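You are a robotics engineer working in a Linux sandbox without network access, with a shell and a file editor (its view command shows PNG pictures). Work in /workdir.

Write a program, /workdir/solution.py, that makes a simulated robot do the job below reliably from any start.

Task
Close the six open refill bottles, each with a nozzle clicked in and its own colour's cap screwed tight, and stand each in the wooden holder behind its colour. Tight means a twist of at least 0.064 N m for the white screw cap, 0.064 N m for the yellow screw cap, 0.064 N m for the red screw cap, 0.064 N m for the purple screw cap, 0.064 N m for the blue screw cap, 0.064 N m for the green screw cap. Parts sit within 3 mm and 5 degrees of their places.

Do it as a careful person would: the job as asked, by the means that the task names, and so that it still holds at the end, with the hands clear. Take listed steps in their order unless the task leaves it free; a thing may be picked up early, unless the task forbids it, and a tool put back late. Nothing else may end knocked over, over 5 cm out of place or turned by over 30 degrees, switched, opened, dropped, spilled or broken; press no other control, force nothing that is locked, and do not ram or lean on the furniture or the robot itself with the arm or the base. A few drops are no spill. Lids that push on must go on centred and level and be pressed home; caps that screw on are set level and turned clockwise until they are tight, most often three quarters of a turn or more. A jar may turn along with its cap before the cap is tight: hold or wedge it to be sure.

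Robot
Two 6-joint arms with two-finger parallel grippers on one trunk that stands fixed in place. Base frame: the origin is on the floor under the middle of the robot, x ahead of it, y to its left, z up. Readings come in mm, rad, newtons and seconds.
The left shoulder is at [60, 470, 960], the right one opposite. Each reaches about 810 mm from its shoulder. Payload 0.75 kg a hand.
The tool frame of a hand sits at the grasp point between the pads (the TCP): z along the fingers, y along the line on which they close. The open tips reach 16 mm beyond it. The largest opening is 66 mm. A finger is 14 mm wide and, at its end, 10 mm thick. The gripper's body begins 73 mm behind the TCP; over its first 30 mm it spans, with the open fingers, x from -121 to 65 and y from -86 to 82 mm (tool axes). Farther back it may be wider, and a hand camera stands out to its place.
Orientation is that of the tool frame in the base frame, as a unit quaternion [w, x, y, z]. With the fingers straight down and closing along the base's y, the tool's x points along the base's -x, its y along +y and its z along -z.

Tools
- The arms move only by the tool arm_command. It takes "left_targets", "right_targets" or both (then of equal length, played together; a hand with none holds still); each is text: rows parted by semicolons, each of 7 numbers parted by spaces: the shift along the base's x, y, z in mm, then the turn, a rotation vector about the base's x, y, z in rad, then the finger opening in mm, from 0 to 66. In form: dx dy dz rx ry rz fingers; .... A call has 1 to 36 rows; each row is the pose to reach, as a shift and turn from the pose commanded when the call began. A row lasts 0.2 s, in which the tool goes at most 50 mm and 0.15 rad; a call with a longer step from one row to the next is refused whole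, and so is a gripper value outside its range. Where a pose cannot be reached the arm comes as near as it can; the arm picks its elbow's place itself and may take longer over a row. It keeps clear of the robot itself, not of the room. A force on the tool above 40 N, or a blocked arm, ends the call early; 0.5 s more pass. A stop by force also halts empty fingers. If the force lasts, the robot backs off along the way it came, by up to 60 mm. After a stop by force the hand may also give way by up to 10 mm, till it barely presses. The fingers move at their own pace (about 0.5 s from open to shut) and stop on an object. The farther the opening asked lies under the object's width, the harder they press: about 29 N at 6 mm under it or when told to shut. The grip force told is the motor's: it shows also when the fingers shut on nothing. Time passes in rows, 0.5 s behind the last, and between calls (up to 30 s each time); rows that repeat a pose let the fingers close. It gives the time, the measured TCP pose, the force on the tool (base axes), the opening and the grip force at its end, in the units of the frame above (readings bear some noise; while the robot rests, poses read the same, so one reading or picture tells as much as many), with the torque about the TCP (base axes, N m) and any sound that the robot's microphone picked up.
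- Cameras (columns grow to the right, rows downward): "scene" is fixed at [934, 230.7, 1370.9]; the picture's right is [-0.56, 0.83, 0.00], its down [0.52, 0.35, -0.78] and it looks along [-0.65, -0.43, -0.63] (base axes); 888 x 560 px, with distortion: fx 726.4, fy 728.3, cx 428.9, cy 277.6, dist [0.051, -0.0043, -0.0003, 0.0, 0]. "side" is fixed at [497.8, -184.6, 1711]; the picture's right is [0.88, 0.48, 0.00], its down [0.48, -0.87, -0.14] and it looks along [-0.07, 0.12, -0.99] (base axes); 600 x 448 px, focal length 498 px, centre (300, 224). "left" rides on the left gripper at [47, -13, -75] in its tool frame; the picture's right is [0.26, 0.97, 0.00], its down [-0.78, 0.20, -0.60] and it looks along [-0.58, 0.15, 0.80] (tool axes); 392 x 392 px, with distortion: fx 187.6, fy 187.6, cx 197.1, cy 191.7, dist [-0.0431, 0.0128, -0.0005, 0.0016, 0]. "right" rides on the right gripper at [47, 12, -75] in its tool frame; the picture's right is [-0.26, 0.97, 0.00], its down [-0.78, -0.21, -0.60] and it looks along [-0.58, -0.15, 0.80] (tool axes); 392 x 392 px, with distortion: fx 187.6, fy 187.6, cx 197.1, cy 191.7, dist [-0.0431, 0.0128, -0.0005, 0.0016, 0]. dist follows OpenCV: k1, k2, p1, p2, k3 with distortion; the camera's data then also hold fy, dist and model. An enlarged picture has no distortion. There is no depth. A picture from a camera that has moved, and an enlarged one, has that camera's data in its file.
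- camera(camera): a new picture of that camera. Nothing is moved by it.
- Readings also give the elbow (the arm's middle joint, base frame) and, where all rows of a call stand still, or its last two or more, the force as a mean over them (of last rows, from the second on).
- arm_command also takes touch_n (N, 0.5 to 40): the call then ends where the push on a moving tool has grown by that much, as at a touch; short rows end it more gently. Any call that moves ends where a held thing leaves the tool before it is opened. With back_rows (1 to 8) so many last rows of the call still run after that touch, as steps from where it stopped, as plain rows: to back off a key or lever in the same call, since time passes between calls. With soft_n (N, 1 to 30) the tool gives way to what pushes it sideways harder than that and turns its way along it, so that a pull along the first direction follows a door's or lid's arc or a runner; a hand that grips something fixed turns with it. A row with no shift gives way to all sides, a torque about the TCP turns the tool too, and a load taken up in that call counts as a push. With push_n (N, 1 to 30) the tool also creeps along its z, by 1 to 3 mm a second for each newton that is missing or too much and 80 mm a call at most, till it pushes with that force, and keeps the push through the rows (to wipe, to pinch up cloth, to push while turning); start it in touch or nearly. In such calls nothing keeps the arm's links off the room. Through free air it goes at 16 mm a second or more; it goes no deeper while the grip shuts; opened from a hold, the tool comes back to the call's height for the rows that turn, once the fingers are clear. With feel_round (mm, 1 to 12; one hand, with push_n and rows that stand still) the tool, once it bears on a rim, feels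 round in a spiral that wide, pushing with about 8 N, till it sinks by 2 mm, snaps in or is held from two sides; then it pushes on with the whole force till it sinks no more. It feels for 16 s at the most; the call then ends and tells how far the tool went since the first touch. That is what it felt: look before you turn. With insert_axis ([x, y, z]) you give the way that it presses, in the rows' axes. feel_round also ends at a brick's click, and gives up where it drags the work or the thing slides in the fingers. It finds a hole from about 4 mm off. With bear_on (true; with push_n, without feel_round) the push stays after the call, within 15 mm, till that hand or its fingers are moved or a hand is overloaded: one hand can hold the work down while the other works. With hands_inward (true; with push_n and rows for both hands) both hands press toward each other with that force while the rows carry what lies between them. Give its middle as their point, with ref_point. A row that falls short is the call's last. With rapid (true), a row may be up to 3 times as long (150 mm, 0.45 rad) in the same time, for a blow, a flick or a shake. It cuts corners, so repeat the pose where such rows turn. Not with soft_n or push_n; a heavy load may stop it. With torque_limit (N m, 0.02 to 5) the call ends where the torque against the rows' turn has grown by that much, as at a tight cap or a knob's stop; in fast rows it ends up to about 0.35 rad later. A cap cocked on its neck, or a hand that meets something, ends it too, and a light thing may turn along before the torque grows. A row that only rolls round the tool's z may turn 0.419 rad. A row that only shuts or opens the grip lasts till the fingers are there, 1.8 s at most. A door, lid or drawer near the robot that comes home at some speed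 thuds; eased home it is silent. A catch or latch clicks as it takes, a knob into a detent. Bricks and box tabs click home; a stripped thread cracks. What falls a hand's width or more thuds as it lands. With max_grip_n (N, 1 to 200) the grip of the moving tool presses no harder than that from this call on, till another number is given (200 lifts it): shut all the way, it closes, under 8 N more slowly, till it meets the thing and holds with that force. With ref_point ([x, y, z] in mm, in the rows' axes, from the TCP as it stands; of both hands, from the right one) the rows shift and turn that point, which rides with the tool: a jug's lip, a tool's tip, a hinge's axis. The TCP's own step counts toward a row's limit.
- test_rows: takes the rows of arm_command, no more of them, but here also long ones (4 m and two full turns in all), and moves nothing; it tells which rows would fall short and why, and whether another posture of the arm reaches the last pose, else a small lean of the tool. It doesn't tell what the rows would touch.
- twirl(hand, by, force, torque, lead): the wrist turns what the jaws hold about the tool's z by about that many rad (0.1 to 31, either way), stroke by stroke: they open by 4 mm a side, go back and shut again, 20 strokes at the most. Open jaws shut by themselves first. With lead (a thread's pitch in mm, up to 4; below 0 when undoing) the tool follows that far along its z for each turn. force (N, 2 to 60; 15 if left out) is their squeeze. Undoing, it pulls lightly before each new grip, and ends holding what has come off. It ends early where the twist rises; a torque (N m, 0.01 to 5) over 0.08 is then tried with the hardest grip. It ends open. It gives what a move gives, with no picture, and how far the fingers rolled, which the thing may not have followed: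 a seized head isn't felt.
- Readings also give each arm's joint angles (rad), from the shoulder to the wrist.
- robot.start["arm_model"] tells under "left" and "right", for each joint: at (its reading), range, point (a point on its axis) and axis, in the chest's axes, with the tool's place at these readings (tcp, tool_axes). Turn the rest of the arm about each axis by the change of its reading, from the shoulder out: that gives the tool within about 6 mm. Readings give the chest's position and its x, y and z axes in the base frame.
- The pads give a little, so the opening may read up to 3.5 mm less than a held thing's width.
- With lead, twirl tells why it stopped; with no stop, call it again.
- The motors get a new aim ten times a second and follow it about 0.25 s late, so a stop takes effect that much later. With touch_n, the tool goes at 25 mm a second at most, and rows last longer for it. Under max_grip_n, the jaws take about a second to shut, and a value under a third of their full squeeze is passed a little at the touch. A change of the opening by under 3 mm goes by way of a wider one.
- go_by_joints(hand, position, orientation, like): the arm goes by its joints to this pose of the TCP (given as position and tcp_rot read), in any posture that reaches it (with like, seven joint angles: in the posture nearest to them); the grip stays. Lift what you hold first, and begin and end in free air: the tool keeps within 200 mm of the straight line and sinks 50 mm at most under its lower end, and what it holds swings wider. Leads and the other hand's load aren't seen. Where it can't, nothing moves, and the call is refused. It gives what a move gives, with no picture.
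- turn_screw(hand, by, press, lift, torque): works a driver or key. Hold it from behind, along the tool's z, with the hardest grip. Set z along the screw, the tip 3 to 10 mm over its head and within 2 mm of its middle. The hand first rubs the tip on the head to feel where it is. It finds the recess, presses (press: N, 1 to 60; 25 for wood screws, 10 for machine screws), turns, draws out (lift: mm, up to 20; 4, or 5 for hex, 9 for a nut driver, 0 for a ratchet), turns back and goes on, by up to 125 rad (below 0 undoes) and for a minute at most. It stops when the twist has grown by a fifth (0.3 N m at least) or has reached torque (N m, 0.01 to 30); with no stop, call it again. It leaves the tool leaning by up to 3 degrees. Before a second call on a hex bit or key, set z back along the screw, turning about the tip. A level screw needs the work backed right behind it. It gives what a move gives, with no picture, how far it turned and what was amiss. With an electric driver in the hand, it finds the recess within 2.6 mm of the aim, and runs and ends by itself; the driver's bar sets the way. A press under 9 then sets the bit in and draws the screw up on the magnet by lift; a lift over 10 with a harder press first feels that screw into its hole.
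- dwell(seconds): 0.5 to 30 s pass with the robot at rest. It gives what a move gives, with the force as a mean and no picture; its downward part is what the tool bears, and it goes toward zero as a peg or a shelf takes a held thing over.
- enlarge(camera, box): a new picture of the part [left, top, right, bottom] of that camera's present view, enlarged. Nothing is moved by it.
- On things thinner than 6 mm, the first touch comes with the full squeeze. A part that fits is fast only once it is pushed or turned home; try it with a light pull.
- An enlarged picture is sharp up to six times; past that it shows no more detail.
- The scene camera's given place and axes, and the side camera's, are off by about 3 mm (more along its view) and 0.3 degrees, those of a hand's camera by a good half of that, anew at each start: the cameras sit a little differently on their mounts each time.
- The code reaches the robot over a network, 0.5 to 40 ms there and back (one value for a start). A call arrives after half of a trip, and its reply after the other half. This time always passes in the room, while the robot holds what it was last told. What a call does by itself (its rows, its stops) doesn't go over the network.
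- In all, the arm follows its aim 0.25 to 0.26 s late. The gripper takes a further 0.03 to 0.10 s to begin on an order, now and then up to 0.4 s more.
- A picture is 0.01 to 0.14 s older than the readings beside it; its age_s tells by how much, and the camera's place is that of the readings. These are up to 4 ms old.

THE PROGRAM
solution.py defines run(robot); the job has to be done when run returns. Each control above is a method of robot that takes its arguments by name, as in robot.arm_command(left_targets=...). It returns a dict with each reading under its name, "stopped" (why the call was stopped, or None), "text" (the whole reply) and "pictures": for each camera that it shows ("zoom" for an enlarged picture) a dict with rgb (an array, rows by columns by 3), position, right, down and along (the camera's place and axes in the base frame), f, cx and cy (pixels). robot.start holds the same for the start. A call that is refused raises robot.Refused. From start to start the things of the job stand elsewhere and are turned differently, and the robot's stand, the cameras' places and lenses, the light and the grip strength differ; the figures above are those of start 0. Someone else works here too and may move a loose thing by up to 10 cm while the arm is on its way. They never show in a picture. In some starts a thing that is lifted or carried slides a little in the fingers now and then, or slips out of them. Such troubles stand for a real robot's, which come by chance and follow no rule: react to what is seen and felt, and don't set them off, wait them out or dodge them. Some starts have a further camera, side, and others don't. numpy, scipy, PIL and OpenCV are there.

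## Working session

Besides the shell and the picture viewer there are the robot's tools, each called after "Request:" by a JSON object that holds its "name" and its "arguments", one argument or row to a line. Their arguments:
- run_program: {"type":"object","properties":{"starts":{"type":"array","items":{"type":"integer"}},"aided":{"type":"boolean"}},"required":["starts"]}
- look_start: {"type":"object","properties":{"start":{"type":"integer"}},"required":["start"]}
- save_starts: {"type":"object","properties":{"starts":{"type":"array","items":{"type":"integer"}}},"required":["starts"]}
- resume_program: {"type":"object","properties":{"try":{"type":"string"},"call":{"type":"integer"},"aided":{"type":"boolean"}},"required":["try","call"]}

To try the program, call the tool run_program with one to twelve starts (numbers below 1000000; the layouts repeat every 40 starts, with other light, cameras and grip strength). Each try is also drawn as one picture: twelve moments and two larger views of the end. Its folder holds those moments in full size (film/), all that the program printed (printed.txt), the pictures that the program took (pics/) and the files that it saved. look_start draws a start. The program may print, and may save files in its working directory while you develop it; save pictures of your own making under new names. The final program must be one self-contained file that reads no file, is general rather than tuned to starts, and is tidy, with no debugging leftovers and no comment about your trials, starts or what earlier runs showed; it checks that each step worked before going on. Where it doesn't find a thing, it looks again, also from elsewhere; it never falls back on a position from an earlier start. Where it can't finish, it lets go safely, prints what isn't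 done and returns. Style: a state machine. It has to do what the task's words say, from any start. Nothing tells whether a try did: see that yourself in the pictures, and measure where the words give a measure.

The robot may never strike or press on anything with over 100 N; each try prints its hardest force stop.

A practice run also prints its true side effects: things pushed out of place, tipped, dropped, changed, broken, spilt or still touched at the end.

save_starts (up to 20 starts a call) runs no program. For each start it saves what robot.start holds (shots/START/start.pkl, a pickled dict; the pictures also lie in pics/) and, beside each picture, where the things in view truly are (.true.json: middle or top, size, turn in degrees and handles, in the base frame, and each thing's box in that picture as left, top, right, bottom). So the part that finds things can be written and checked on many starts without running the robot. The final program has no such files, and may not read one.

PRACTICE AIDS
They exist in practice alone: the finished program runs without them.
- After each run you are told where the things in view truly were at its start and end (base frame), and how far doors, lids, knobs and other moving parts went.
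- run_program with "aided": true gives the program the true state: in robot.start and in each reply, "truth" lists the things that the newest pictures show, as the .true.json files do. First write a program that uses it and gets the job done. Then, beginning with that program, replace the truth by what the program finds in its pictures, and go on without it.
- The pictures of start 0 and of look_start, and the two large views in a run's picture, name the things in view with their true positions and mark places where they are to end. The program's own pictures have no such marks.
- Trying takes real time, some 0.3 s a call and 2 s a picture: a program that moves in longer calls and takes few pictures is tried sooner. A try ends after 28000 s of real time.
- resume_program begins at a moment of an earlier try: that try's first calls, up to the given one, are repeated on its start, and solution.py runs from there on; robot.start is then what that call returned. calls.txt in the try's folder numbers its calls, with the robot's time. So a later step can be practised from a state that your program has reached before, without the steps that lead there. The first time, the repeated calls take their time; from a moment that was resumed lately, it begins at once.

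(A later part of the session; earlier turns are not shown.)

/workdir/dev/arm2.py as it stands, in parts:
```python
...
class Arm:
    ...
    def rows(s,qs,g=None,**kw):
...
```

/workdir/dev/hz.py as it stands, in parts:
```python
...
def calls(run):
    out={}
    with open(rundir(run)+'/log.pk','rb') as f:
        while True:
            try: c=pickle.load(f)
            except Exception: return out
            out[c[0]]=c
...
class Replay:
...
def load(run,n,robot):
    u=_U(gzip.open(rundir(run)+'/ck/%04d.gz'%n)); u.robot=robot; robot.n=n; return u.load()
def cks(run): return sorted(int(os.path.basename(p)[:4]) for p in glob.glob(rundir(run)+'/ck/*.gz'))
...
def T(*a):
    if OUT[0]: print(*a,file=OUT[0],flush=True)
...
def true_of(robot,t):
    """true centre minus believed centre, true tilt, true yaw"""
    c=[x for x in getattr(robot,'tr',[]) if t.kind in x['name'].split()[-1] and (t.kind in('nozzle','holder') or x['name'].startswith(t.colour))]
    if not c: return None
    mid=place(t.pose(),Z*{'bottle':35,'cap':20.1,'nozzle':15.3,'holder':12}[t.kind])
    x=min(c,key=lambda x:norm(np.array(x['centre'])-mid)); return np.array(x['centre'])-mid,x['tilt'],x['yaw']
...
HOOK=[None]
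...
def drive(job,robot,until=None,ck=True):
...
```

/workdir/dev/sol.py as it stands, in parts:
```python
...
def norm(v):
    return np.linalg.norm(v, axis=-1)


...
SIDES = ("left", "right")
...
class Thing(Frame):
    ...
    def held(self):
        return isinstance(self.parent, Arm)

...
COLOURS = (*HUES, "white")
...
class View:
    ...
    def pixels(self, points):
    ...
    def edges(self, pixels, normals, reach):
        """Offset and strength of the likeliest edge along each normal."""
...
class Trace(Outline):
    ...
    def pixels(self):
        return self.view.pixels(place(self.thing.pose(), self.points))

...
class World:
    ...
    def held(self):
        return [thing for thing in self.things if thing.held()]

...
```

Request:
{"name": "resume_program", "arguments": {
  "try": "029_start3",
  "call": 316,
  "aided": true
}}

```text
start 3: the program ran to its end; ended at 519 s after 175 calls; force stops 0; side effects: none; picture: runs/030_start3/film.png
truly, at the start (base frame, mm): wooden bottle holder middle [527.0, -26.0, 762.0], turned -87.0 degrees; white refill bottle middle [460.0, -118.0, 785.0], turned -77.0 degrees; yellow refill bottle middle [454.0, 78.0, 785.0], turned -60.0 degrees; red refill bottle middle [440.0, -263.0, 785.0], turned -86.0 degrees; purple refill bottle middle [448.0, 7.0, 785.0], turned -153.0 degrees; blue refill bottle middle [440.0, -192.0, 785.0], turned -109.0 degrees; green refill bottle middle [445.0, -64.0, 785.0], turned -71.0 degrees; dropper nozzle middle [503.0, -224.0, 770.0], turned -90.0 degrees; white screw cap middle [377.0, -20.0, 770.0], turned -84.0 degrees; dropper nozzle middle [503.0, -258.0, 770.0], turned -90.0 degrees; yellow screw cap middle [364.0, -211.0, 770.0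], turned -101.0 degrees; dropper nozzle middle [503.0, -292.0, 770.0], turned -90.0 degrees; red screw cap middle [363.0, 102.0, 770.0], turned -106.0 degrees; dropper nozzle middle [537.0, -224.0, 770.0], turned -90.0 degrees; purple screw cap middle [386.0, -291.0, 770.0], turned -110.0 degrees; dropper nozzle middle [537.0, -258.0, 770.0], turned -90.0 degrees
truly, at the end (base frame, mm): wooden bottle holder middle [527.0, -26.0, 762.0], turned -87.0 degrees; white refill bottle middle [459.0, -118.0, 785.0], turned -77.0 degrees; yellow refill bottle middle [454.0, 78.0, 785.0], turned -61.0 degrees; red refill bottle middle [442.0, -263.0, 785.0], turned -146.0 degrees; purple refill bottle middle [448.0, 6.0, 785.0], turned -153.0 degrees; blue refill bottle middle [440.0, -193.0, 785.0], turned -109.0 degrees; green refill bottle middle [445.0, -62.0, 785.0], turned -71.0 degrees; dropper nozzle middle [448.0, 6.0, 827.0], turned -78.0 degrees; white screw cap middle [377.0, -20.0, 770.0], turned -84.0 degrees; dropper nozzle middle [455.0, 78.0, 827.0], turned 57.0 degrees; yellow screw cap middle [364.0, -211.0, 770.0], turned -101.0 degrees; dropper nozzle middle [442.0, -263.0, 828.0], turned -148.0 degrees; red screw cap middle [442.0, -263.0, 826.0], turned 83.0 degrees; dropper nozzle middle [445.0, -62.0, 828.0], turned -102.0 degrees; purple screw cap middle [386.0, -291.0, 770.0], turned -110.0 degrees; dropper nozzle middle [441.0, -193.0, 828.0], turned -124.0 degrees
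free 0.53 [-0.01 -0.04  0.   -0.04  0.    0.04  0.    0.01  0.  ] mean -0.004 still [0.0, 0.02, 0.01]
free -0.53 [ 0.03  0.01  0.01 -0.01  0.03  0.03  0.    0.03  0.03] mean 0.018 still [-0.06, 0.05, -0.01]
start (3.0, -108.0, 0)
cw 14 mz [-0.04  0.03  0.03  0.03  0.08  0.1   0.1   0.08  0.08] mean 0.054 fz 13.5 yaw (241.0, 102.0, 0) z 56.0 w 24.0 27.0 q5 2.07
ccw 6 mz [-0.01] mean -0.010 fz 4.6 yaw (242.0, 122.0, 1) z 56.3 w 23.8 27.2 q5 1.72
ccw 9 mz [-0.01] mean -0.010 fz 7.1 yaw (242.0, 145.0, 1) z 56.2 w 23.8 26.9 q5 1.32
ccw 12 mz [-0.03] mean -0.030 fz 10.7 yaw (242.0, 168.0, 0) z 56.2 w 23.8 27.2 q5 0.92
ccw 15 mz [-0.07] mean -0.070 fz 14.3 yaw (242.0, -169.0, 0) z 55.8 w 23.8 27.3 q5 0.52
ccw 18 mz [-0.1] mean -0.100 fz 17.4 yaw (242.0, -146.0, 0) z 55.7 w 23.8 26.8 q5 0.12
cw 25 mz [0.12 0.13 0.13 0.12] mean 0.125 fz 23.7 yaw (228.0, 109.0, 0) z 55.1 w 24.1 27.0 q5 2.20
ccw 9 mz [-0.04] mean -0.040 fz 9.3 yaw (229.0, 130.0, 0) z 55.3 w 24.1 27.4 q5 1.83
ccw 12 mz [-0.02] mean -0.020 fz 10.6 yaw (228.0, 153.0, 0) z 55.2 w 24.1 27.1 q5 1.44
ccw 15 mz [-0.1] mean -0.100 fz 15.8 yaw (228.0, 176.0, 0) z 55.2 w 23.9 27.4 q5 1.05
ccw 18 mz [-0.1] mean -0.100 fz 18.9 yaw (228.0, -161.0, 0) z 54.8 w 24.0 27.1 q5 0.65
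ccw 21 mz [-0.11] mean -0.110 fz 22.4 yaw (229.0, -139.0, 0) z 54.8 w 23.9 27.1 q5 0.24
ccw 25 mz [-0.14] mean -0.140 fz 23.2 yaw (229.0, -116.0, 0) z 54.7 w 23.7 27.3 q5 -0.16
cw 14 mz [0.05 0.05 0.02 0.06] mean 0.045 fz 13.2 yaw (229.0, 124.0, 0) z 54.8 w 23.9 26.4 q5 1.93
knob w 12.8 (228.0, 124.0, 0)
cw knob 20 mz [0.04 0.06 0.11] mean 0.070 fz 17.6 yaw (228.0, 39.0, 0) z 54.3 w 12.9 26.7 q5 -1.11
cw knob 27 mz [0.11 0.12 0.22] mean 0.150 fz 26.0 yaw (229.0, -46.0, 0) z 49.2 w 12.9 26.8 q5 0.46
cw knob 33 mz [0.2  0.19 0.17] mean 0.187 fz 32.6 yaw (228.0, -137.0, 0) z 49.0 w 12.9 26.6 q5 2.06
ccw knob 15 mz [-0.08] mean -0.080 fz 16.0 yaw (229.0, -117.0, 0) z 49.4 w 12.9 26.9 q5 1.71
ccw knob 20 mz [-0.1] mean -0.100 fz 18.2 yaw (228.0, -94.0, 0) z 49.4 w 12.9 26.9 q5 1.33
ccw knob 25 mz [-0.15] mean -0.150 fz 25.7 yaw (229.0, -72.0, 0) z 49.3 w 12.9 26.8 q5 0.93
ccw knob 29 mz [-0.08] mean -0.080 fz 31.2 yaw (249.0, -69.0, 1) z 49.3 w 12.9 27.2 q5 0.53
ccw knob 33 mz [-0.04] mean -0.040 fz 35.6 yaw (271.0, -68.0, 1) z 49.3 w 12.9 26.8 q5 0.12
cw knob 33 mz [0.09 0.17 0.24 0.16] mean 0.165 fz 31.9 yaw (228.0, -144.0, 0) z 49.0 w 12.9 26.8 q5 2.19
```

```bash
cd /workdir; cat > dev/yaws.py <<'EOF'
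from hz import *
for run in sys.argv[1:]:
    C=calls(run); seq={}
    for n,c in C.items():
        if isinstance(c[3],str) or 'truth' not in c[3]: continue
        tr={x['name']:x for x in c[3]['truth'] if 'nozzle' not in x['name']}
        for col in COLOURS:
            b,k=tr.get(col+' refill bottle'),tr.get(col+' screw cap')
            if b and k and norm(np.subtract(b['centre'],k['centre'])[:2])<3 and k['centre'][2]-b['centre'][2]<48.5:
                seq.setdefault(col,[]).append((n,(k['yaw']-b['yaw'])%360,k['centre'][2]-b['centre'][2]))
    for col,v in seq.items():
        out=[v[0]]
        for x in v[1:]:
            if abs((x[1]-out[-1][1]+180)%360-180)>1.5: out.append(x)
        print(run,col,[(n,int(y),int(h)) for n,y,h in out],'total',(v[0][1]-v[-1][1]+180)%360-180)
EOF
cd dev; python3 yaws.py 029_0 029_1 029_2 029_3; python3 -c "
from hz import *
C=calls('030_3')
for n,c in C.items():
    if 'truth' in c[3]:
        print([x for x in c[3]['truth'] if 'red' in x['name']]); break
"
```

```text
029_0 yellow [(330, 29, 47), (348, 359, 47), (349, 329, 46), (350, 299, 46), (351, 269, 46), (352, 240, 46), (353, 209, 45), (354, 179, 45), (355, 149, 45), (356, 119, 45), (357, 88, 45), (376, 59, 44), (377, 29, 44), (378, 359, 44), (379, 329, 44), (380, 299, 43), (381, 269, 43), (382, 238, 43), (383, 209, 43), (384, 178, 42), (385, 148, 42), (403, 119, 42), (404, 89, 42), (405, 58, 42), (406, 45, 41), (409, 29, 41)] total 0.0
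029_0 red [(474, 154, 47), (492, 124, 47), (493, 94, 46), (494, 64, 46), (495, 34, 46), (496, 3, 46), (497, 334, 45), (498, 304, 45), (499, 273, 45), (500, 244, 45), (501, 213, 45), (520, 183, 44), (521, 153, 44), (522, 123, 44), (523, 94, 44), (524, 63, 43), (525, 33, 43), (526, 2, 43), (527, 333, 43), (528, 303, 42), (529, 272, 42), (547, 243, 42), (548, 212, 42), (549, 182, 41), (550, 153, 41)] total 0.0
029_0 white [(656, 15, 47), (677, 346, 47), (678, 316, 46), (679, 286, 46), (680, 256, 46), (681, 227, 46), (682, 196, 45), (683, 166, 45), (684, 136, 45), (685, 106, 45), (686, 76, 45), (706, 46, 44), (707, 17, 44), (708, 346, 44), (709, 316, 44), (710, 287, 43), (711, 256, 43), (712, 226, 43), (713, 195, 43), (714, 166, 43), (715, 135, 42), (735, 106, 42), (736, 76, 42), (737, 45, 42), (738, 27, 41), (741, 15, 41)] total 0.0
029_0 purple [(883, 133, 47), (900, 104, 47), (901, 74, 46), (902, 43, 46), (903, 14, 46), (904, 344, 46), (905, 313, 45), (906, 283, 45), (907, 253, 45), (908, 223, 45), (909, 193, 45), (930, 163, 44), (931, 133, 44), (932, 103, 44), (933, 73, 44), (934, 43, 43), (935, 14, 43), (936, 344, 43), (937, 314, 43), (938, 284, 42), (939, 254, 42), (961, 223, 42), (962, 194, 42), (963, 164, 42), (964, 148, 41), (967, 132, 41)] total 0.0
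029_1 purple [(446, 4, 47), (468, 334, 47), (469, 304, 46), (470, 275, 46), (471, 244, 46), (472, 214, 46), (473, 184, 45), (474, 154, 45), (475, 124, 45), (476, 94, 45), (477, 64, 45), (496, 34, 44), (497, 3, 44), (498, 333, 44), (499, 304, 44), (500, 273, 43), (501, 243, 43), (502, 214, 43), (503, 183, 43), (504, 153, 42), (505, 122, 42), (524, 95, 42), (525, 67, 42), (526, 36, 42), (527, 19, 41), (528, 17, 42), (534, 4, 42)] total -1.0
029_1 red [(916, 280, 47), (936, 256, 47), (937, 226, 46), (938, 197, 46), (939, 167, 46), (940, 138, 46), (941, 107, 46), (942, 79, 45), (943, 53, 45), (944, 24, 45), (945, 354, 45), (967, 327, 44), (968, 296, 44), (969, 267, 44), (970, 237, 44), (971, 206, 44), (972, 177, 43), (973, 146, 43), (974, 117, 43), (975, 86, 43), (976, 57, 42), (996, 30, 42), (999, 0, 42), (1000, 330, 42), (1001, 301, 41), (1002, 280, 41)] total -1.0
029_1 yellow [(1086, 143, 47), (1106, 113, 47), (1107, 83, 46), (1108, 53, 46), (1109, 22, 46), (1110, 353, 46), (1111, 322, 45), (1112, 292, 45), (1113, 262, 45), (1114, 232, 45), (1115, 202, 45), (1137, 172, 44), (1138, 142, 44), (1139, 112, 44), (1140, 81, 44), (1141, 51, 43), (1142, 20, 43), (1143, 351, 43), (1144, 321, 43), (1145, 291, 42), (1146, 261, 42), (1166, 231, 42), (1167, 200, 42), (1168, 170, 42), (1169, 156, 42), (1174, 148, 41), (1175, 143, 41)] total 0.0
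029_1 white [(1272, 324, 47), (1294, 294, 47), (1295, 264, 46), (1296, 235, 46), (1297, 204, 46), (1298, 175, 46), (1299, 144, 45), (1300, 114, 45), (1301, 83, 45), (1302, 54, 45), (1303, 24, 45), (1325, 357, 44), (1326, 327, 44), (1327, 298, 44), (1328, 269, 44), (1329, 238, 44), (1330, 209, 43), (1331, 180, 43), (1332, 150, 43), (1333, 121, 43), (1334, 91, 42), (1354, 63, 42), (1355, 32, 42), (1356, 2, 42), (1357, 339, 41), (1358, 337, 41), (1359, 335, 42), (1362, 324, 41)] total 0.0
029_2 white [(294, 313, 47), (310, 283, 47), (311, 252, 46), (312, 222, 46), (313, 192, 46), (314, 163, 46), (315, 133, 45), (316, 104, 45), (317, 73, 45), (318, 43, 45), (319, 13, 45), (340, 347, 44), (341, 319, 44), (342, 290, 44), (343, 260, 44), (344, 229, 44), (345, 200, 43), (346, 169, 43), (347, 142, 43), (348, 112, 43), (349, 82, 42), (369, 53, 42), (370, 22, 42), (371, 352, 42), (372, 323, 41), (373, 312, 41)] total 1.0
029_2 yellow [(457, 46, 47), (475, 16, 47), (476, 346, 46), (477, 317, 46), (478, 286, 46), (479, 256, 46), (480, 226, 45), (481, 196, 45), (482, 166, 45), (483, 136, 45), (484, 106, 44), (506, 76, 44), (507, 45, 44), (508, 16, 44), (509, 346, 44), (510, 317, 43), (511, 287, 43), (512, 257, 43), (513, 227, 43), (514, 197, 43), (515, 167, 42), (536, 138, 42), (537, 109, 42), (538, 79, 42), (539, 62, 42), (542, 46, 41)] total 0.0
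029_2 red [(644, 277, 47), (667, 247, 47), (668, 216, 46), (669, 187, 46), (670, 157, 46), (671, 128, 46), (672, 99, 45), (673, 68, 45), (674, 37, 45), (675, 8, 45), (676, 338, 44), (696, 309, 44), (697, 280, 44), (698, 251, 44), (699, 221, 44), (700, 191, 43), (701, 161, 43), (702, 130, 43), (703, 101, 43), (704, 71, 43), (705, 41, 42), (723, 11, 42), (724, 341, 42), (725, 310, 42), (726, 290, 41), (730, 276, 41)] total 0.0
029_3 red [(253, 222, 47), (271, 192, 47), (272, 162, 46), (273, 132, 46), (274, 102, 46), (275, 73, 46), (276, 42, 46), (277, 12, 45), (278, 342, 45), (279, 312, 45), (280, 282, 45), (302, 254, 44), (303, 223, 44), (304, 194, 44), (305, 164, 44), (306, 135, 43), (307, 104, 43), (308, 74, 43), (309, 44, 43), (310, 13, 43), (311, 344, 42), (330, 314, 42), (331, 288, 42), (332, 258, 42), (333, 236, 42), (338, 223, 41), (344, 221, 42)] total 1.0
029_3 purple [(482, 269, 47), (498, 238, 47), (499, 209, 46), (500, 179, 46), (501, 148, 46), (502, 118, 46), (503, 89, 45), (504, 58, 45), (505, 28, 45), (506, 358, 45), (507, 329, 45), (525, 298, 44), (526, 269, 44), (527, 239, 44), (528, 208, 44), (529, 178, 43), (530, 149, 43), (531, 118, 43), (532, 88, 43), (533, 58, 42), (534, 28, 42), (552, 359, 42), (553, 328, 42), (554, 298, 42), (555, 282, 41), (561, 274, 41), (562, 269, 41)] total 0.0
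029_3 yellow [(645, 272, 47), (662, 242, 47), (663, 211, 46), (664, 181, 46), (665, 151, 46), (666, 121, 46), (667, 91, 45), (668, 60, 45), (669, 31, 45), (670, 0, 45), (671, 330, 45), (692, 303, 44), (693, 273, 44), (694, 243, 44), (695, 213, 44), (696, 184, 44), (697, 155, 43), (698, 124, 43), (699, 94, 43), (700, 64, 43), (701, 34, 42), (719, 3, 42), (720, 334, 42), (721, 304, 42), (722, 284, 41), (727, 272, 41)] total 1.0
029_3 white [(974, 18, 47), (994, 348, 47), (995, 318, 46), (996, 290, 46), (997, 260, 46), (998, 230, 46), (999, 200, 45), (1000, 170, 45), (1001, 141, 45), (1002, 111, 45), (1003, 80, 45), (1024, 51, 44), (1025, 21, 44), (1026, 350, 44), (1027, 320, 44), (1028, 291, 43), (1029, 262, 43), (1030, 234, 43), (1031, 207, 43), (1032, 177, 43), (1033, 147, 42), (1050, 117, 42), (1051, 87, 42), (1052, 56, 42), (1053, 36, 41), (1054, 31, 41), (1060, 18, 41)] total 0.0
[{'name': 'red refill bottle', 'centre': [442.0, -265.0, 785.0], 'size': [28.0, 28.0, 70.0], 'yaw': -108.0, 'tilt': 0, 'foot_top_z': [750.0, 820.0]}, {'name': 'red screw cap', 'centre': [442.0, -265.0, 828.0], 'size': [25.0, 25.0, 40.0], 'yaw': -105.0, 'tilt': 0, 'foot_top_z': [808.0, 847.0]}]
```

```bash
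cd /workdir/dev; cat > slides.py <<'EOF'
from hz import *
for run in sys.argv[1:]:
    C=calls(run); last={}; holds=0
    for n,c in sorted(C.items()):
        r=c[3]
        if isinstance(r,str) or 'clock' not in r or 'truth' not in r or 'left_position' not in r: continue
        for side in SIDES:
            p=np.array(r[side+'_position']); w,*xyz=r[side+'_tcp_rot']; A=Rotation.from_quat([*xyz,w]).as_matrix()
            if r[side+'_grasp_force']<10: last.pop(side,None); continue
            near=[x for x in r['truth'] if 'holder' not in x['name'] and norm(np.array(x['centre'])-p)<70]
            if side in last: near=[x for x in r['truth'] if x['name']==last[side][0]]
            if not near: continue
            x=min(near,key=lambda x:norm(np.array(x['centre'])-p-A[:,2]*5)); loc=A.T@(np.array(x['centre'])-p)
            if side in last:
                d=loc-last[side][1]
                if norm(d)>3.5 and norm(loc)<150: print(run,n,side,x['name'],'d',d,'tilt',last[side][2],x['tilt'],'w',last[side][3],r[side+'_grip_width'],'tool tilt %.0f'%np.degrees(np.arccos(-A[2,2])),'z',last[side][4],p[2],r['stopped'],'t %.1f'%(r['clock']-last[side][5]))
            else: holds+=1
            last[side]=(x['name'],loc,x['tilt'],r[side+'_grip_width'],p[2],r['clock'])
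    print(run,'holds',holds)
EOF
python3 slides.py 029_0 029_1 029_2 029_3 2>&1 | cut -c1-220 | head -70
```

```text
029_0 40 right dropper nozzle d [ 12.45 -13.87  -3.31] tilt 60 3 w 10.5 10.5 tool tilt 38 z 874.8 875.3 None t 5.0
029_0 114 right dropper nozzle d [ 4.61 -1.88 -0.25] tilt 0 0 w 10.6 10.6 tool tilt 4 z 892.3 893.3 None t 2.3
029_0 161 right dropper nozzle d [-4.06  3.25  0.9 ] tilt 0 1 w 10.3 10.3 tool tilt 11 z 888.1 883.1 None t 2.3
029_0 237 right dropper nozzle d [ 0.15  0.84 -3.79] tilt 1 1 w 10.8 10.8 tool tilt 4 z 850.8 847.1 None t 0.7
029_0 240 right dropper nozzle d [4.27 1.09 6.04] tilt 1 1 w 10.8 10.8 tool tilt 2 z 847.1 851.4 None t 1.8
029_0 243 right dropper nozzle d [-0.31 -1.12 -4.03] tilt 1 1 w 10.8 10.8 tool tilt 3 z 850.2 846.5 None t 1.9
029_0 244 right dropper nozzle d [1.7  1.09 3.99] tilt 1 1 w 10.8 10.8 tool tilt 2 z 846.5 850.0 None t 1.0
029_0 246 right dropper nozzle d [-0.05 -0.86 -3.79] tilt 1 1 w 10.8 10.8 tool tilt 2 z 849.3 845.8 None t 1.7
029_0 252 right dropper nozzle d [ 1.95  0.98 -5.38] tilt 1 1 w 10.8 10.8 tool tilt 2 z 846.1 840.3 None t 0.7
029_0 308 right yellow screw cap d [ 5.2  -2.67  0.69] tilt 0 0 w 24.2 24.2 tool tilt 12 z 887.5 885.0 None t 3.2
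029_0 431 left yellow screw cap d [  3.81   0.09 -10.39] tilt 0 0 w 23.8 23.8 tool tilt 40 z 951.9 936.5 None t 3.7
029_0 462 right red screw cap d [ 2.15 16.49  6.22] tilt 0 42 w 24.2 24.2 tool tilt 20 z 897.1 898.4 None t 8.4
029_0 463 right red screw cap d [-4.04 -2.46 -0.73] tilt 42 1 w 24.2 24.2 tool tilt 33 z 898.4 904.2 None t 4.3
029_0 494 right red screw cap d [-0.11  3.73 -0.22] tilt 0 0 w 24.2 24.2 tool tilt 4 z 836.7 836.4 None t 1.4
029_0 528 right red screw cap d [ 0.54 -3.42  0.89] tilt 0 0 w 24.1 24.1 tool tilt 4 z 832.5 832.4 None t 1.5
029_0 551 right red screw cap d [3.35 1.83 0.2 ] tilt 0 0 w 23.9 23.9 tool tilt 4 z 831.3 831.4 None t 1.4
029_0 569 right dropper nozzle d [-4.35 -1.11  0.23] tilt 0 0 w 23.9 23.9 tool tilt 41 z 832.9 962.2 None t 1.6
029_0 571 right dropper nozzle d [-23.76   2.55 -16.36] tilt 0 1 w 23.9 23.9 tool tilt 35 z 962.2 947.0 None t 2.9
029_0 575 right dropper nozzle d [14.79  0.27 11.63] tilt 1 1 w 23.9 23.9 tool tilt 37 z 947.0 862.9 None t 3.7
029_0 615 right dropper nozzle d [0.1  4.82 0.24] tilt 1 1 w 14.4 14.4 tool tilt 20 z 952.1 952.7 None t 2.4
029_0 645 right white screw cap d [-6.08 -2.8   1.62] tilt 0 0 w 23.9 23.9 tool tilt 20 z 897.9 898.8 None t 2.3
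029_0 772 left white screw cap d [ 2.45  9.09 -9.89] tilt 1 41 w 24.3 24.3 tool tilt 20 z 961.2 937.1 None t 8.5
029_0 773 left white screw cap d [ 1.   -6.88 -4.05] tilt 41 0 w 24.3 24.1 tool tilt 29 z 937.1 947.9 None t 3.9
029_0 838 right purple screw cap d [-12.48  16.35  -6.86] tilt 1 1 w 24.0 24.0 tool tilt 19 z 907.6 897.6 None t 6.3
029_0 990 right dropper nozzle d [ 0.3  -6.93  0.2 ] tilt 0 1 w 24.1 24.1 tool tilt 29 z 949.7 952.8 None t 2.4
029_0 1016 right green refill bottle d [  9.62   7.13 128.83] tilt 0 0 w 24.1 24.1 tool tilt 6 z 770.2 899.7 None t 1.8
029_0 1024 right green refill bottle d [ -1.6    1.6  -26.84] tilt 0 0 w 24.1 24.1 tool tilt 4 z 868.5 843.2 None t 1.1
029_0 1027 right green refill bottle d [ 3.63  0.16 -1.36] tilt 0 0 w 24.1 24.1 tool tilt 4 z 843.2 841.0 None t 1.5
029_0 1028 right green refill bottle d [-4.59 -0.63 -0.48] tilt 0 0 w 24.1 24.1 tool tilt 3 z 841.0 841.2 None t 1.5
029_0 1032 right green refill bottle d [ 3.17 -0.6  -2.03] tilt 0 0 w 24.1 24.1 tool tilt 4 z 843.2 841.2 None t 1.1
029_0 1033 right green refill bottle d [-4.59 -0.12  1.98] tilt 0 0 w 24.1 24.1 tool tilt 3 z 841.2 843.8 None t 1.5
029_0 1034 right green refill bottle d [3.98 0.32 2.64] tilt 0 0 w 24.1 24.1 tool tilt 4 z 843.8 845.6 None t 0.7
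029_0 1036 right green refill bottle d [ 4.78  0.8  -2.79] tilt 0 0 w 24.1 24.1 tool tilt 4 z 844.4 841.3 None t 1.2
029_0 1037 right green refill bottle d [-2.89 -1.28  3.08] tilt 0 0 w 24.1 24.1 tool tilt 4 z 841.3 844.5 None t 1.3
029_0 1038 right green refill bottle d [ 0.47  0.02 -4.28] tilt 0 0 w 24.1 24.1 tool tilt 4 z 844.5 840.8 None t 1.9
029_0 1039 right green refill bottle d [-3.89  1.49  0.03] tilt 0 0 w 24.1 24.1 tool tilt 3 z 840.8 841.8 None t 1.6
029_0 1042 right green refill bottle d [ 2.76 -1.56  4.46] tilt 0 0 w 24.1 24.1 tool tilt 4 z 841.8 845.0 None t 1.1
029_0 1043 right green refill bottle d [ 2.46  1.09 -3.58] tilt 0 0 w 24.1 24.1 tool tilt 4 z 845.0 841.0 None t 2.2
029_0 1044 right green refill bottle d [-3.92 -0.74  0.04] tilt 0 0 w 24.1 24.1 tool tilt 3 z 841.0 842.0 None t 1.5
029_0 1045 right green refill bottle d [ 2.48 -0.01  4.57] tilt 0 0 w 24.1 24.1 tool tilt 4 z 842.0 845.7 None t 0.7
029_0 1046 right green refill bottle d [-2.55  0.52 -2.4 ] tilt 0 0 w 24.1 24.1 tool tilt 4 z 845.7 844.2 None t 0.8
029_0 1048 right green refill bottle d [ 3.96 -0.54 -1.67] tilt 0 0 w 24.1 24.1 tool tilt 4 z 843.6 841.2 None t 1.1
029_0 1049 right green refill bottle d [-5.54  0.27  0.66] tilt 0 0 w 24.1 24.1 tool tilt 3 z 841.2 842.9 None t 1.4
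029_0 1050 right green refill bottle d [ 3.39 -0.41  3.45] tilt 0 0 w 24.1 24.1 tool tilt 4 z 842.9 845.6 None t 0.7
029_0 1052 right green refill bottle d [ 4.65 -0.41 -1.85] tilt 0 0 w 24.1 24.1 tool tilt 5 z 844.1 841.2 None t 1.2
029_0 1053 right green refill bottle d [-6.4   0.11 -0.67] tilt 0 0 w 24.1 24.1 tool tilt 3 z 841.2 841.7 None t 1.3
029_0 1054 right green refill bottle d [ 1.63 -0.03  3.65] tilt 0 0 w 24.1 24.1 tool tilt 4 z 841.7 844.9 None t 0.7
029_0 1055 right green refill bottle d [ 2.55  0.62 -3.33] tilt 0 0 w 24.1 24.1 tool tilt 5 z 844.9 841.2 None t 2.0
029_0 1056 right green refill bottle d [-4.25 -0.5   0.37] tilt 0 0 w 24.1 24.1 tool tilt 3 z 841.2 842.0 None t 1.5
029_0 1059 right green refill bottle d [ 1.39 -0.08  3.25] tilt 0 0 w 24.1 24.1 tool tilt 4 z 842.0 845.1 None t 1.2
029_0 1060 right green refill bottle d [ 3.48  0.83 -3.88] tilt 0 0 w 24.1 24.1 tool tilt 5 z 845.1 841.0 None t 2.2
029_0 1061 right green refill bottle d [-4.78 -0.69 -0.21] tilt 0 0 w 24.1 24.1 tool tilt 3 z 841.0 841.5 None t 1.5
029_0 1062 right green refill bottle d [2.42 0.17 3.39] tilt 0 0 w 24.1 24.1 tool tilt 4 z 841.5 844.6 None t 0.8
029_0 1064 right green refill bottle d [ -3.2    0.27 -13.35] tilt 0 0 w 24.1 24.1 tool tilt 3 z 844.5 832.2 None t 1.9
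029_0 1085 right dropper nozzle d [-3.2   1.5  -0.21] tilt 0 0 w 24.0 24.0 tool tilt 4 z 838.0 837.8 None t 1.3
029_0 1086 right dropper nozzle d [-2.19  2.8  -0.39] tilt 0 0 w 24.0 24.0 tool tilt 4 z 837.8 837.4 None t 1.4
029_0 1088 right dropper nozzle d [ 2.36  3.88 -0.19] tilt 0 1 w 24.0 24.0 tool tilt 4 z 837.2 836.9 None t 1.3
029_0 1092 right dropper nozzle d [ 3.05 -2.35 -0.35] tilt 1 1 w 24.0 24.0 tool tilt 4 z 836.3 836.0 None t 1.4
029_0 1093 right dropper nozzle d [ 0.49 -4.12 -0.13] tilt 1 1 w 24.0 24.0 tool tilt 4 z 836.0 835.9 None t 1.3
029_0 1094 right dropper nozzle d [-1.54 -3.62 -0.21] tilt 1 1 w 24.0 24.0 tool tilt 4 z 835.9 835.7 None t 1.3
029_0 1115 right dropper nozzle d [-2.4   2.99 -0.17] tilt 1 1 w 23.9 23.9 tool tilt 4 z 833.8 833.6 None t 1.3
029_0 1116 right dropper nozzle d [-0.52  3.82 -0.37] tilt 1 1 w 23.9 23.9 tool tilt 4 z 833.6 833.2 None t 1.4
029_0 1117 right dropper nozzle d [ 2.16  2.95 -0.04] tilt 1 0 w 23.9 23.9 tool tilt 4 z 833.2 833.1 None t 1.3
029_0 1118 right dropper nozzle d [ 2.44  2.85 -0.31] tilt 0 0 w 23.9 23.9 tool tilt 4 z 833.1 832.8 None t 1.4
029_0 1119 right dropper nozzle d [ 4.01  0.49 -0.28] tilt 0 0 w 23.9 23.9 tool tilt 4 z 832.8 832.5 None t 1.5
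029_0 1120 right dropper nozzle d [ 3.37 -1.83 -0.21] tilt 0 0 w 23.9 23.9 tool tilt 4 z 832.5 832.3 None t 1.3
029_0 1121 right dropper nozzle d [ 1.95 -3.35 -0.24] tilt 0 1 w 23.9 23.9 tool tilt 4 z 832.3 832.1 None t 1.4
029_0 1123 right dropper nozzle d [-1.92 -3.51 -0.22] tilt 0 0 w 23.9 23.9 tool tilt 4 z 831.8 831.6 None t 1.3
029_0 1143 right dropper nozzle d [-3.81  2.04 -0.12] tilt 1 1 w 24.0 24.0 tool tilt 4 z 833.1 832.9 None t 1.3
029_0 1144 right dropper nozzle d [-2.82  2.82 -0.42] tilt 1 1 w 24.0 24.0 tool tilt 4 z 832.9 832.5 None t 1.5
```

```bash
cd /workdir/dev; cat > slides.py <<'EOF'
from hz import *
# true height of the held thing under the tool, at the grasp and at each later stop; prints holds whose height changed
for run in sys.argv[1:]:
    C=calls(run); cur={}; holds=[]
    for n,c in sorted(C.items()):
        r=c[3]
        if isinstance(r,str) or 'clock' not in r or 'truth' not in r or 'left_position' not in r: continue
        for side in SIDES:
            p=np.array(r[side+'_position'])
            if r[side+'_grasp_force']<10: cur.pop(side,None); continue
            if side not in cur:
                near=[x for x in r['truth'] if 'holder' not in x['name'] and norm((np.array(x['centre'])-p)[:2])<25]
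                if not near: continue
                x=min(near,key=lambda x:norm(np.array(x['centre'])-p)); cur[side]=dict(name=x['name'],n=n,v=[],at=np.array(x['centre'])-p); holds.append(cur[side])
            h=cur[side]; near=[x for x in r['truth'] if x['name']==h['name']]
            if near:
                x=min(near,key=lambda x:norm(np.array(x['centre'])-p-h['at']))
                if norm(np.array(x['centre'])-p)<150: h['v'].append((n,round(x['centre'][2]-p[2]),round(p[2]),x['tilt']))
    for h in holds:
        if len(h['v'])>1 and h['v'][1][2]-h['v'][0][2]>10 and min(v[1] for v in h['v'][1:4])<h['v'][0][1]-3.5: print(run,h['name'],h['v'][:5])
    print(run,'lifts',sum(len(h['v'])>1 and h['v'][1][2]-h['v'][0][2]>10 for h in holds))
EOF
python3 slides.py 029_0 029_1 029_2 029_3 2>&1 | cut -c1-220 | head -50; grep -h PRINT ../runs/029_*/trace.txt
```

```text
029_0 red screw cap [(459, 6, 764, 0), (460, 7, 897, 0), (462, 1, 898, 42), (463, 2, 904, 1), (466, 0, 868, 0)]
029_0 lifts 19
029_1 purple screw cap [(580, 3, 823, 0), (581, -15, 951, 1), (583, -21, 962, 1), (585, -21, 864, 2), (588, -21, 858, 1)]
029_1 red screw cap [(1023, 7, 820, 0), (1024, 6, 948, 1), (1026, 6, 955, 1), (1027, -11, 933, 62), (1028, -9, 970, 1)]
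029_1 lifts 15
029_2 red screw cap [(757, 2, 824, 0), (758, -123, 955, 35)]
029_2 lifts 11
029_3 dropper nozzle [(104, -8, 779, 1), (105, -8, 883, 2), (107, -14, 891, 1), (110, -14, 860, 0), (111, -14, 854, 1)]
029_3 dropper nozzle [(384, 6, 822, 2), (385, 6, 943, 3), (387, 0, 945, 2), (390, 1, 864, 2), (391, 1, 862, 2)]
029_3 purple screw cap [(449, 0, 770, 1), (450, -139, 902, 90), (451, -139, 902, 90)]
029_3 yellow screw cap [(631, 0, 770, 0), (632, -2, 901, 0), (634, -5, 907, 0), (637, -4, 880, 0), (638, -5, 875, 0)]
029_3 white screw cap [(1166, 5, 822, 0), (1167, 4, 951, 1), (1169, -3, 943, 70), (1170, 6, 956, 0), (1173, 5, 857, 0)]
029_3 lifts 17
PRINT Trouble: the purple bottle does not go in.
PRINT Trouble: the purple cap is no longer where it was.
PRINT Trouble: the red bottle slipped out of the fingers.
PRINT Trouble: the right arm was stopped: stopped in row 2 (right hand): the held thing left the tool; the commanded pose is now the measured one.
PRINT Trouble: the purple cap slipped out of the fingers.
```

```bash
cd /workdir/dev; cat > lam.py <<'EOF'
from hz import *
from scipy.linalg import eigh
run=sys.argv[1]; rows=[]
def hook(W,view,fits):
    cam=[k for k,c in W.cameras.items() if c is view.camera][0]
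    for t,f in fits.items():
        off,st=view.edges(t.pixels(),t.normals,2*t.coarse); ok=(abs(off)<0.9*t.coarse)&(st>12)
        N=t.normals; A=N.T@N; M=N[ok].T@N[ok]
        lam=eigh(M,A+1e-6*np.eye(2),eigvals_only=True)[0]; lam2=eigh(M+f*4*np.eye(2),A+4*np.eye(2),eigvals_only=True)[0]
        e=true_of(W.robot,t.thing)
        sh=[k for k,v in vars(sol).items() if v is t.thing.shape][0]
        rows.append((W.robot.n,cam,view.focal[0],sh,t.thing.colour,t.thing.held(),t.thing.parent is not None,f,ok.mean(),lam,lam2,t.share,len(N),t.scale,np.linalg.eigvalsh(A)[0],None if e is None else e[0]))
HOOK[0]=hook
cs=cks(run)
for a,b in zip(cs[2:],cs[3:]):
    R=Replay(run,b); job=load(run,a,R); drive(job,R,ck=False)
pickle.dump(rows,open('/tmp/lam_%s.pk'%run,'wb'))
EOF
export OMP_NUM_THREADS=1 OPENBLAS_NUM_THREADS=1; (time python3 lam.py 029_1 > /tmp/l1.txt 2>&1) 2>&1 | grep real & (python3 lam.py 029_3 > /tmp/l3.txt 2>&1) ; wait; tail -3 /tmp/l1.txt /tmp/l3.txt; grep -A14 '^== 571 take\|^== 580 ' ../runs/029_start1/trace.txt | cut -c1-170 | head -40
```

```text
real	6m2.701s
== 580 deliver ('purple', 'shelve') t=684 real=1149 cpu=159
  put purple bottle to holder [491.  38. 756.]
    pic 582 left f482 H86~ yB89~ gB65~ pB53 wB88~ rC95~ gC100~
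    pic 584 left f188 H80~ rB91 yB90 gB58~ bB77 pB49 wB81 yC91 gC70 wC83
   settle 585 [-0.6  -0.58 -0.38] [ 0.23 -0.02 -0.4 ] fz 0.7
    pic 586 side f3676 H88~ gB63~ bB65 pB48~ wB63~
    pic 587 left f339 H90~ gB74~ bB74 pB38
    pic 587 left f339 H91~ gB75~ bB72 pB40
   peer pB:[0.4 -0.9 -19.8]t2/0 local [-14.95   0.16  71.96] [14.97  0.51]
   settle 588 [-0.67 -0.04  0.47] [-0.01  0.05  0.2 ] fz 0.7
    pic 589 left f339 H95~ gB87~ bB70 pB42
    pic 589 left f339 H95~ gB88~ bB70 pB43
    pic 590 left f272 H89~ yB96~ gB74~ bB78 pB48 wB92~ gC58~
    pic 591 side f3419 H88~ gB65~ bB66 pB51~ wB54
   peer pB:[0.2 -1.2 -19.5]t1/1 local [-14.78   0.01  71.91] [14.84 -0.03]tail: option used in invalid context -- 3
```

```bash
cd /workdir/dev; cat /tmp/l1.txt /tmp/l3.txt | sort | uniq -c | sort -rn | head -5; cat > lam2.py <<'EOF'
import pickle,numpy as np,collections
np.set_printoptions(precision=2,suppress=True,linewidth=200)
rows=[(r,)+x for r in('029_1','029_3') for x in pickle.load(open('/tmp/lam_%s.pk'%r,'rb'))]
G=collections.defaultdict(list)
for run,n,cam,f,sh,col,held,par,fit,m,lam,lam2,share,N,scale,amin,e in rows:
    if e is None or fit<0.3 or (sh.endswith('NOZZLE') and np.linalg.norm(e)>6): continue
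    G[sh,held,'hand' if cam in('left','right') else 'fix',np.linalg.norm(e)>4].append((fit,lam,lam2,amin))
for k,v in sorted(G.items()):
    v=np.array(v); print(k,len(v),'fit',np.percentile(v[:,0],[2,10,50]),'lam',np.percentile(v[:,1],[2,10,50]),'lam2',np.percentile(v[:,2],[2,10,50,90]),'ratio',np.percentile(v[:,2]/v[:,0],[2,10,50,90]),'amin',np.percentile(v[:,3],[10,50]))
print([(x[1],x[2],round(x[8],2),round(x[11],2)) for x in rows if x[0]=='029_1' and 580<x[1]<600 and x[6]])
EOF
python3 lam2.py; python3 -c "
from hz import *
C=calls('029_1'); print([(n,C[n][3].get('left_grip_width')) for n in (580,581,583,585,588)])"
```

```text
('BOTTLE', False, 'fix', np.False_) 119 fit [0.65 0.79 0.85] lam [0.53 0.68 0.81] lam2 [0.56 0.7  0.81 0.86] ratio [0.74 0.87 0.96 0.98] amin [28.68 69.4 ]
('BOTTLE', False, 'hand', np.False_) 114 fit [0.54 0.61 0.8 ] lam [0.37 0.51 0.72] lam2 [0.4  0.52 0.73 0.88] ratio [0.71 0.82 0.93 0.98] amin [ 7.39 28.43]
('CAP', False, 'fix', np.False_) 251 fit [0.48 0.67 0.8 ] lam [0.27 0.43 0.7 ] lam2 [0.32 0.47 0.71 0.83] ratio [0.53 0.68 0.91 0.97] amin [17.67 43.39]
('CAP', False, 'fix', np.True_) 7 fit [0.31 0.33 0.36] lam [0.21 0.27 0.32] lam2 [0.22 0.27 0.33 0.7 ] ratio [0.71 0.81 0.89 0.92] amin [27.5 47.1]
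('CAP', False, 'hand', np.False_) 483 fit [0.51 0.67 0.82] lam [0.27 0.46 0.75] lam2 [0.36 0.52 0.76 0.89] ratio [0.58 0.75 0.94 0.98] amin [ 8.01 20.65]
('CAP', True, 'fix', np.False_) 28 fit [0.5  0.58 0.73] lam [0.21 0.38 0.64] lam2 [0.34 0.42 0.65 0.78] ratio [0.53 0.69 0.9  0.96] amin [ 9.3  29.53]
('CAP', True, 'hand', np.False_) 35 fit [0.56 0.66 0.77] lam [0.46 0.56 0.68] lam2 [0.46 0.57 0.68 0.82] ratio [0.77 0.83 0.91 0.98] amin [36.93 53.34]
('CLOSED_BOTTLE', False, 'fix', np.False_) 264 fit [0.53 0.63 0.79] lam [0.36 0.51 0.73] lam2 [0.37 0.52 0.73 0.85] ratio [0.62 0.79 0.94 0.98] amin [22.73 50.17]
('CLOSED_BOTTLE', False, 'hand', np.False_) 232 fit [0.41 0.59 0.74] lam [0.27 0.45 0.65] lam2 [0.33 0.48 0.66 0.79] ratio [0.61 0.78 0.92 0.98] amin [ 8.32 22.84]
('CLOSED_BOTTLE', True, 'fix', np.False_) 33 fit [0.41 0.47 0.76] lam [0.32 0.39 0.67] lam2 [0.33 0.39 0.68 0.82] ratio [0.61 0.74 0.92 0.97] amin [36.61 60.7 ]
('CLOSED_BOTTLE', True, 'fix', np.True_) 10 fit [0.39 0.42 0.52] lam [0.12 0.12 0.21] lam2 [0.14 0.14 0.24 0.38] ratio [0.33 0.36 0.47 0.63] amin [24.45 46.48]
('CLOSED_BOTTLE', True, 'hand', np.False_) 48 fit [0.53 0.58 0.77] lam [0.43 0.51 0.71] lam2 [0.43 0.51 0.71 0.8 ] ratio [0.74 0.84 0.94 0.99] amin [43.8  75.26]
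('CLOSED_BOTTLE', True, 'hand', np.True_) 22 fit [0.33 0.38 0.45] lam [0.2  0.23 0.32] lam2 [0.21 0.24 0.33 0.39] ratio [0.54 0.58 0.73 0.82] amin [54.08 84.86]
('HOLDER', False, 'fix', np.False_) 164 fit [0.73 0.81 0.9 ] lam [0.66 0.73 0.84] lam2 [0.66 0.74 0.84 0.94] ratio [0.83 0.88 0.95 0.99] amin [ 58.49 100.46]
('HOLDER', False, 'hand', np.False_) 200 fit [0.48 0.59 0.82] lam [0.28 0.49 0.75] lam2 [0.28 0.5  0.75 0.9 ] ratio [0.66 0.82 0.93 0.98] amin [29.76 54.98]
('NOZZLE', True, 'fix', np.False_) 21 fit [0.38 0.51 0.75] lam [0.23 0.31 0.66] lam2 [0.26 0.35 0.68 0.77] ratio [0.63 0.68 0.87 0.95] amin [15.23 17.54]
('NOZZLE', True, 'hand', np.False_) 43 fit [0.46 0.53 0.71] lam [0.36 0.4  0.62] lam2 [0.38 0.42 0.64 0.88] ratio [0.72 0.76 0.9  0.99] amin [12.37 18.99]
('NOZZLE', True, 'hand', np.True_) 1 fit [0.54 0.54 0.54] lam [0.46 0.46 0.46] lam2 [0.47 0.47 0.47 0.47] ratio [0.87 0.87 0.87 0.87] amin [28.97 28.97]
('PLUGGED_BOTTLE', False, 'fix', np.False_) 487 fit [0.51 0.62 0.79] lam [0.25 0.5  0.73] lam2 [0.32 0.52 0.74 0.88] ratio [0.4  0.78 0.96 0.99] amin [23.02 46.5 ]
('PLUGGED_BOTTLE', False, 'fix', np.True_) 4 fit [0.45 0.45 0.53] lam [0.02 0.03 0.11] lam2 [0.07 0.08 0.15 0.2 ] ratio [0.15 0.17 0.28 0.34] amin [28.61 30.4 ]
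('PLUGGED_BOTTLE', False, 'hand', np.False_) 683 fit [0.55 0.65 0.82] lam [0.37 0.53 0.75] lam2 [0.41 0.55 0.75 0.9 ] ratio [0.64 0.8  0.94 0.99] amin [11.6  28.45]
('PLUGGED_BOTTLE', True, 'fix', np.False_) 2 fit [0.86 0.86 0.9 ] lam [0.61 0.64 0.77] lam2 [0.63 0.65 0.78 0.91] ratio [0.73 0.75 0.86 0.96] amin [40.37 45.17]
('PLUGGED_BOTTLE', True, 'hand', np.False_) 3 fit [0.52 0.52 0.53] lam [0.31 0.34 0.5 ] lam2 [0.32 0.35 0.5  0.66] ratio [0.61 0.66 0.92 0.94] amin [52.77 80.99]
('RACKED_NOZZLE', False, 'fix', np.False_) 60 fit [0.66 0.7  0.78] lam [0.54 0.63 0.68] lam2 [0.55 0.63 0.7  0.84] ratio [0.81 0.86 0.91 0.98] amin [18.8  26.15]
('RACKED_NOZZLE', False, 'hand', np.False_) 127 fit [0.41 0.51 0.72] lam [0.32 0.45 0.64] lam2 [0.34 0.46 0.65 0.86] ratio [0.7  0.83 0.92 0.98] amin [11.52 15.72]
[(582, 'left', np.float64(0.53), np.float64(0.32)), (584, 'left', np.float64(0.49), np.float64(0.33)), (586, 'side', np.float64(0.48), np.float64(0.23)), (587, 'left', np.float64(0.38), np.float64(0.2)), (587, 'left', np.float64(0.4), np.float64(0.3)), (589, 'left', np.float64(0.42), np.float64(0.23)), (589, 'left', np.float64(0.43), np.float64(0.33)), (590, 'left', np.float64(0.48), np.float64(0.3)), (591, 'side', np.float64(0.51), np.float64(0.23))]
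[(580, 24.0), (581, 24.0), (583, 24.0), (585, 24.0), (588, 24.0)]
```

```bash
cd /workdir/dev; grep -B12 -A6 'purple cap is no longer' ../runs/029_start2/trace.txt | grep -v settle | cut -c1-160; python3 - <<'EOF'
from hz import *
for run in ('029_0','029_1','029_2','029_3'):
    C=calls(run); last={}
    for n,c in sorted(C.items()):
        r=c[3]
        if isinstance(r,str) or 'truth' not in r: continue
        hands=[np.array(r[s+'_position']) for s in SIDES if s+'_position' in r]
        for x in r['truth']:
            k=x['name']; p=np.array(x['centre'])
            if 'nozzle' in k: continue
            if k in last and hands and norm(p-last[k][0])>12 and min(norm(h-p) for h in hands)>90 and n-last[k][1]<3: print(run,n,k,last[k][0],p,x['yaw']-last[k][2],hands,r.get('clock'))
            last[k]=(p,n,x['yaw'])
EOF
grep -A28 "screw ('green'" ../runs/029_start1/trace.txt | tail -3; grep -B8 'h 46.89' ../runs/029_start1/trace.txt | cut -c1-170
```

```text
   bear 736 F 0 off [ 3.03  0.53 -2.75] lean 0.3 f [1.5 1.2 2.7] mz -0.03 w 23.8 q5 2.18
   grip 737 50.0 w 50.3 0.0
    pic 739 scene f3661 H80~ rB85~ bB70 rC53~ pC0~
    pic 740 right f354 rB87~ bB79~ rC67 pC0
   peer rC:[2.0 0.8 0.4]t0/1 rB:[1.8 0.5 0.1]t0/0 local [ 0.01 -0.16 55.62] [-0.45 -0.25]
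  stroke True h 55.62 rel yaw 277.0 mz [0.03 0.04 0.05 0.09 0.07 0.16 0.14 0.12 0.08]
== 740 plan_shelving ('red', 'shelve') t=836 real=1431 cpu=191
== 740 take ('red', 'shelve') t=836 real=1431 cpu=191
  take red bottle right at [ 336. -305.  750.] tilt 8 q [ 0.56  0.15  2.27 -0.06  0.6  -0.1 ] cost 0.1
    pic 743 right f188 H65~ rB80 gB65~ bB88 gC85 pC0
    pic 744 scene f2115 H80 rB80 gB77~ bB69 gC82 pC0~
    pic 745 right f261 H64~ rB82 bB84 pC0
PRINT Trouble: the purple cap is no longer where it was.
== 745 recover ('red', 'shelve') t=843 real=1439 cpu=192
== 745 search ('red', 'shelve') t=843 real=1439 cpu=192
    pic 747 scene f1792 H77~ rB79 bB74 gC91~ pC0
    pic 747 scene f1792 H77~ rB79 bB74 gC91~ pC75
    pic 748 scene f4449 rB89~ pC73
    pic 749 side f3676 rB66 pC71
029_2 758 red refill bottle [ 338. -305.  785.] [ 348. -327.  798.] -6.0 [array([ 292.5,  468.7, 1018.4]), array([ 340.7, -306.5,  955.2])] 855.6
029_2 758 red screw cap [ 338. -305.  826.] [ 360. -347.  832.] -1.0 [array([ 292.5,  468.7, 1018.4]), array([ 340.7, -306.5,  955.2])] 855.6
029_2 759 red refill bottle [ 348. -327.  798.] [ 371. -370.  764.] -11.0 [array([ 292.5,  468.7, 1018.4]), array([ 337.6, -310.5,  956.7])] 856.5
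029_2 759 red screw cap [ 360. -347.  832.] [ 390. -407.  764.] -293.0 [array([ 292.5,  468.7, 1018.4]), array([ 337.6, -310.5,  956.7])] 856.5
029_3 450 purple screw cap [ 387. -290.  770.] [ 370. -283.  763.] 0.0 [array([ 286. ,  466.8, 1014.7]), array([ 381.7, -287.3,  901.8])] 503.9
   bear 841 F 0 off [ 1.33  1.04 -2.81] lean 0.3 f [-0.5  4.2 15.9] mz -0.02 w 24.6 q5 2.70
   bear 842 F 0 off [ 1.99 -1.73 -2.93] lean 0.2 f [ 3.  -0.6  8.6] mz 0.01 w 24.6 q5 2.70
   bear 843 F 0 off [ 1.61 -2.39 -2.75] lean 0.4 f [ 3.2 -2.7  4. ] mz 0.0 w 24.6 q5 2.70
   bear 843 F 0 off [ 1.61 -2.39 -2.75] lean 0.4 f [ 3.2 -2.7  4. ] mz 0.0 w 24.6 q5 2.70
   grip 844 50.0 w 50.1 0.1
    pic 846 scene f3726 gB46~ bB77 pB85~ wB60 gC47~
    pic 846 scene f3726 gB50~ bB77 pB85~ wB60 gC100~
    pic 846 scene f3726 gB45~ bB77 pB85~ wB60 gC86~
    pic 847 left f344 H83~ gB65~ wB77 rC92 gC30
    pic 847 left f344 H85~ gB59~ wB76 rC92 gC57
   peer  gB:[-1.1 -1.5 0.1]t0/0 local [ 0.92  0.24 46.89] [0.27 1.27]
  stroke True h 46.89 rel yaw None mz [-0.02  0.02 -0.02  0.08  0.08  0.08  0.14  0.17  0.14  0.12]
```

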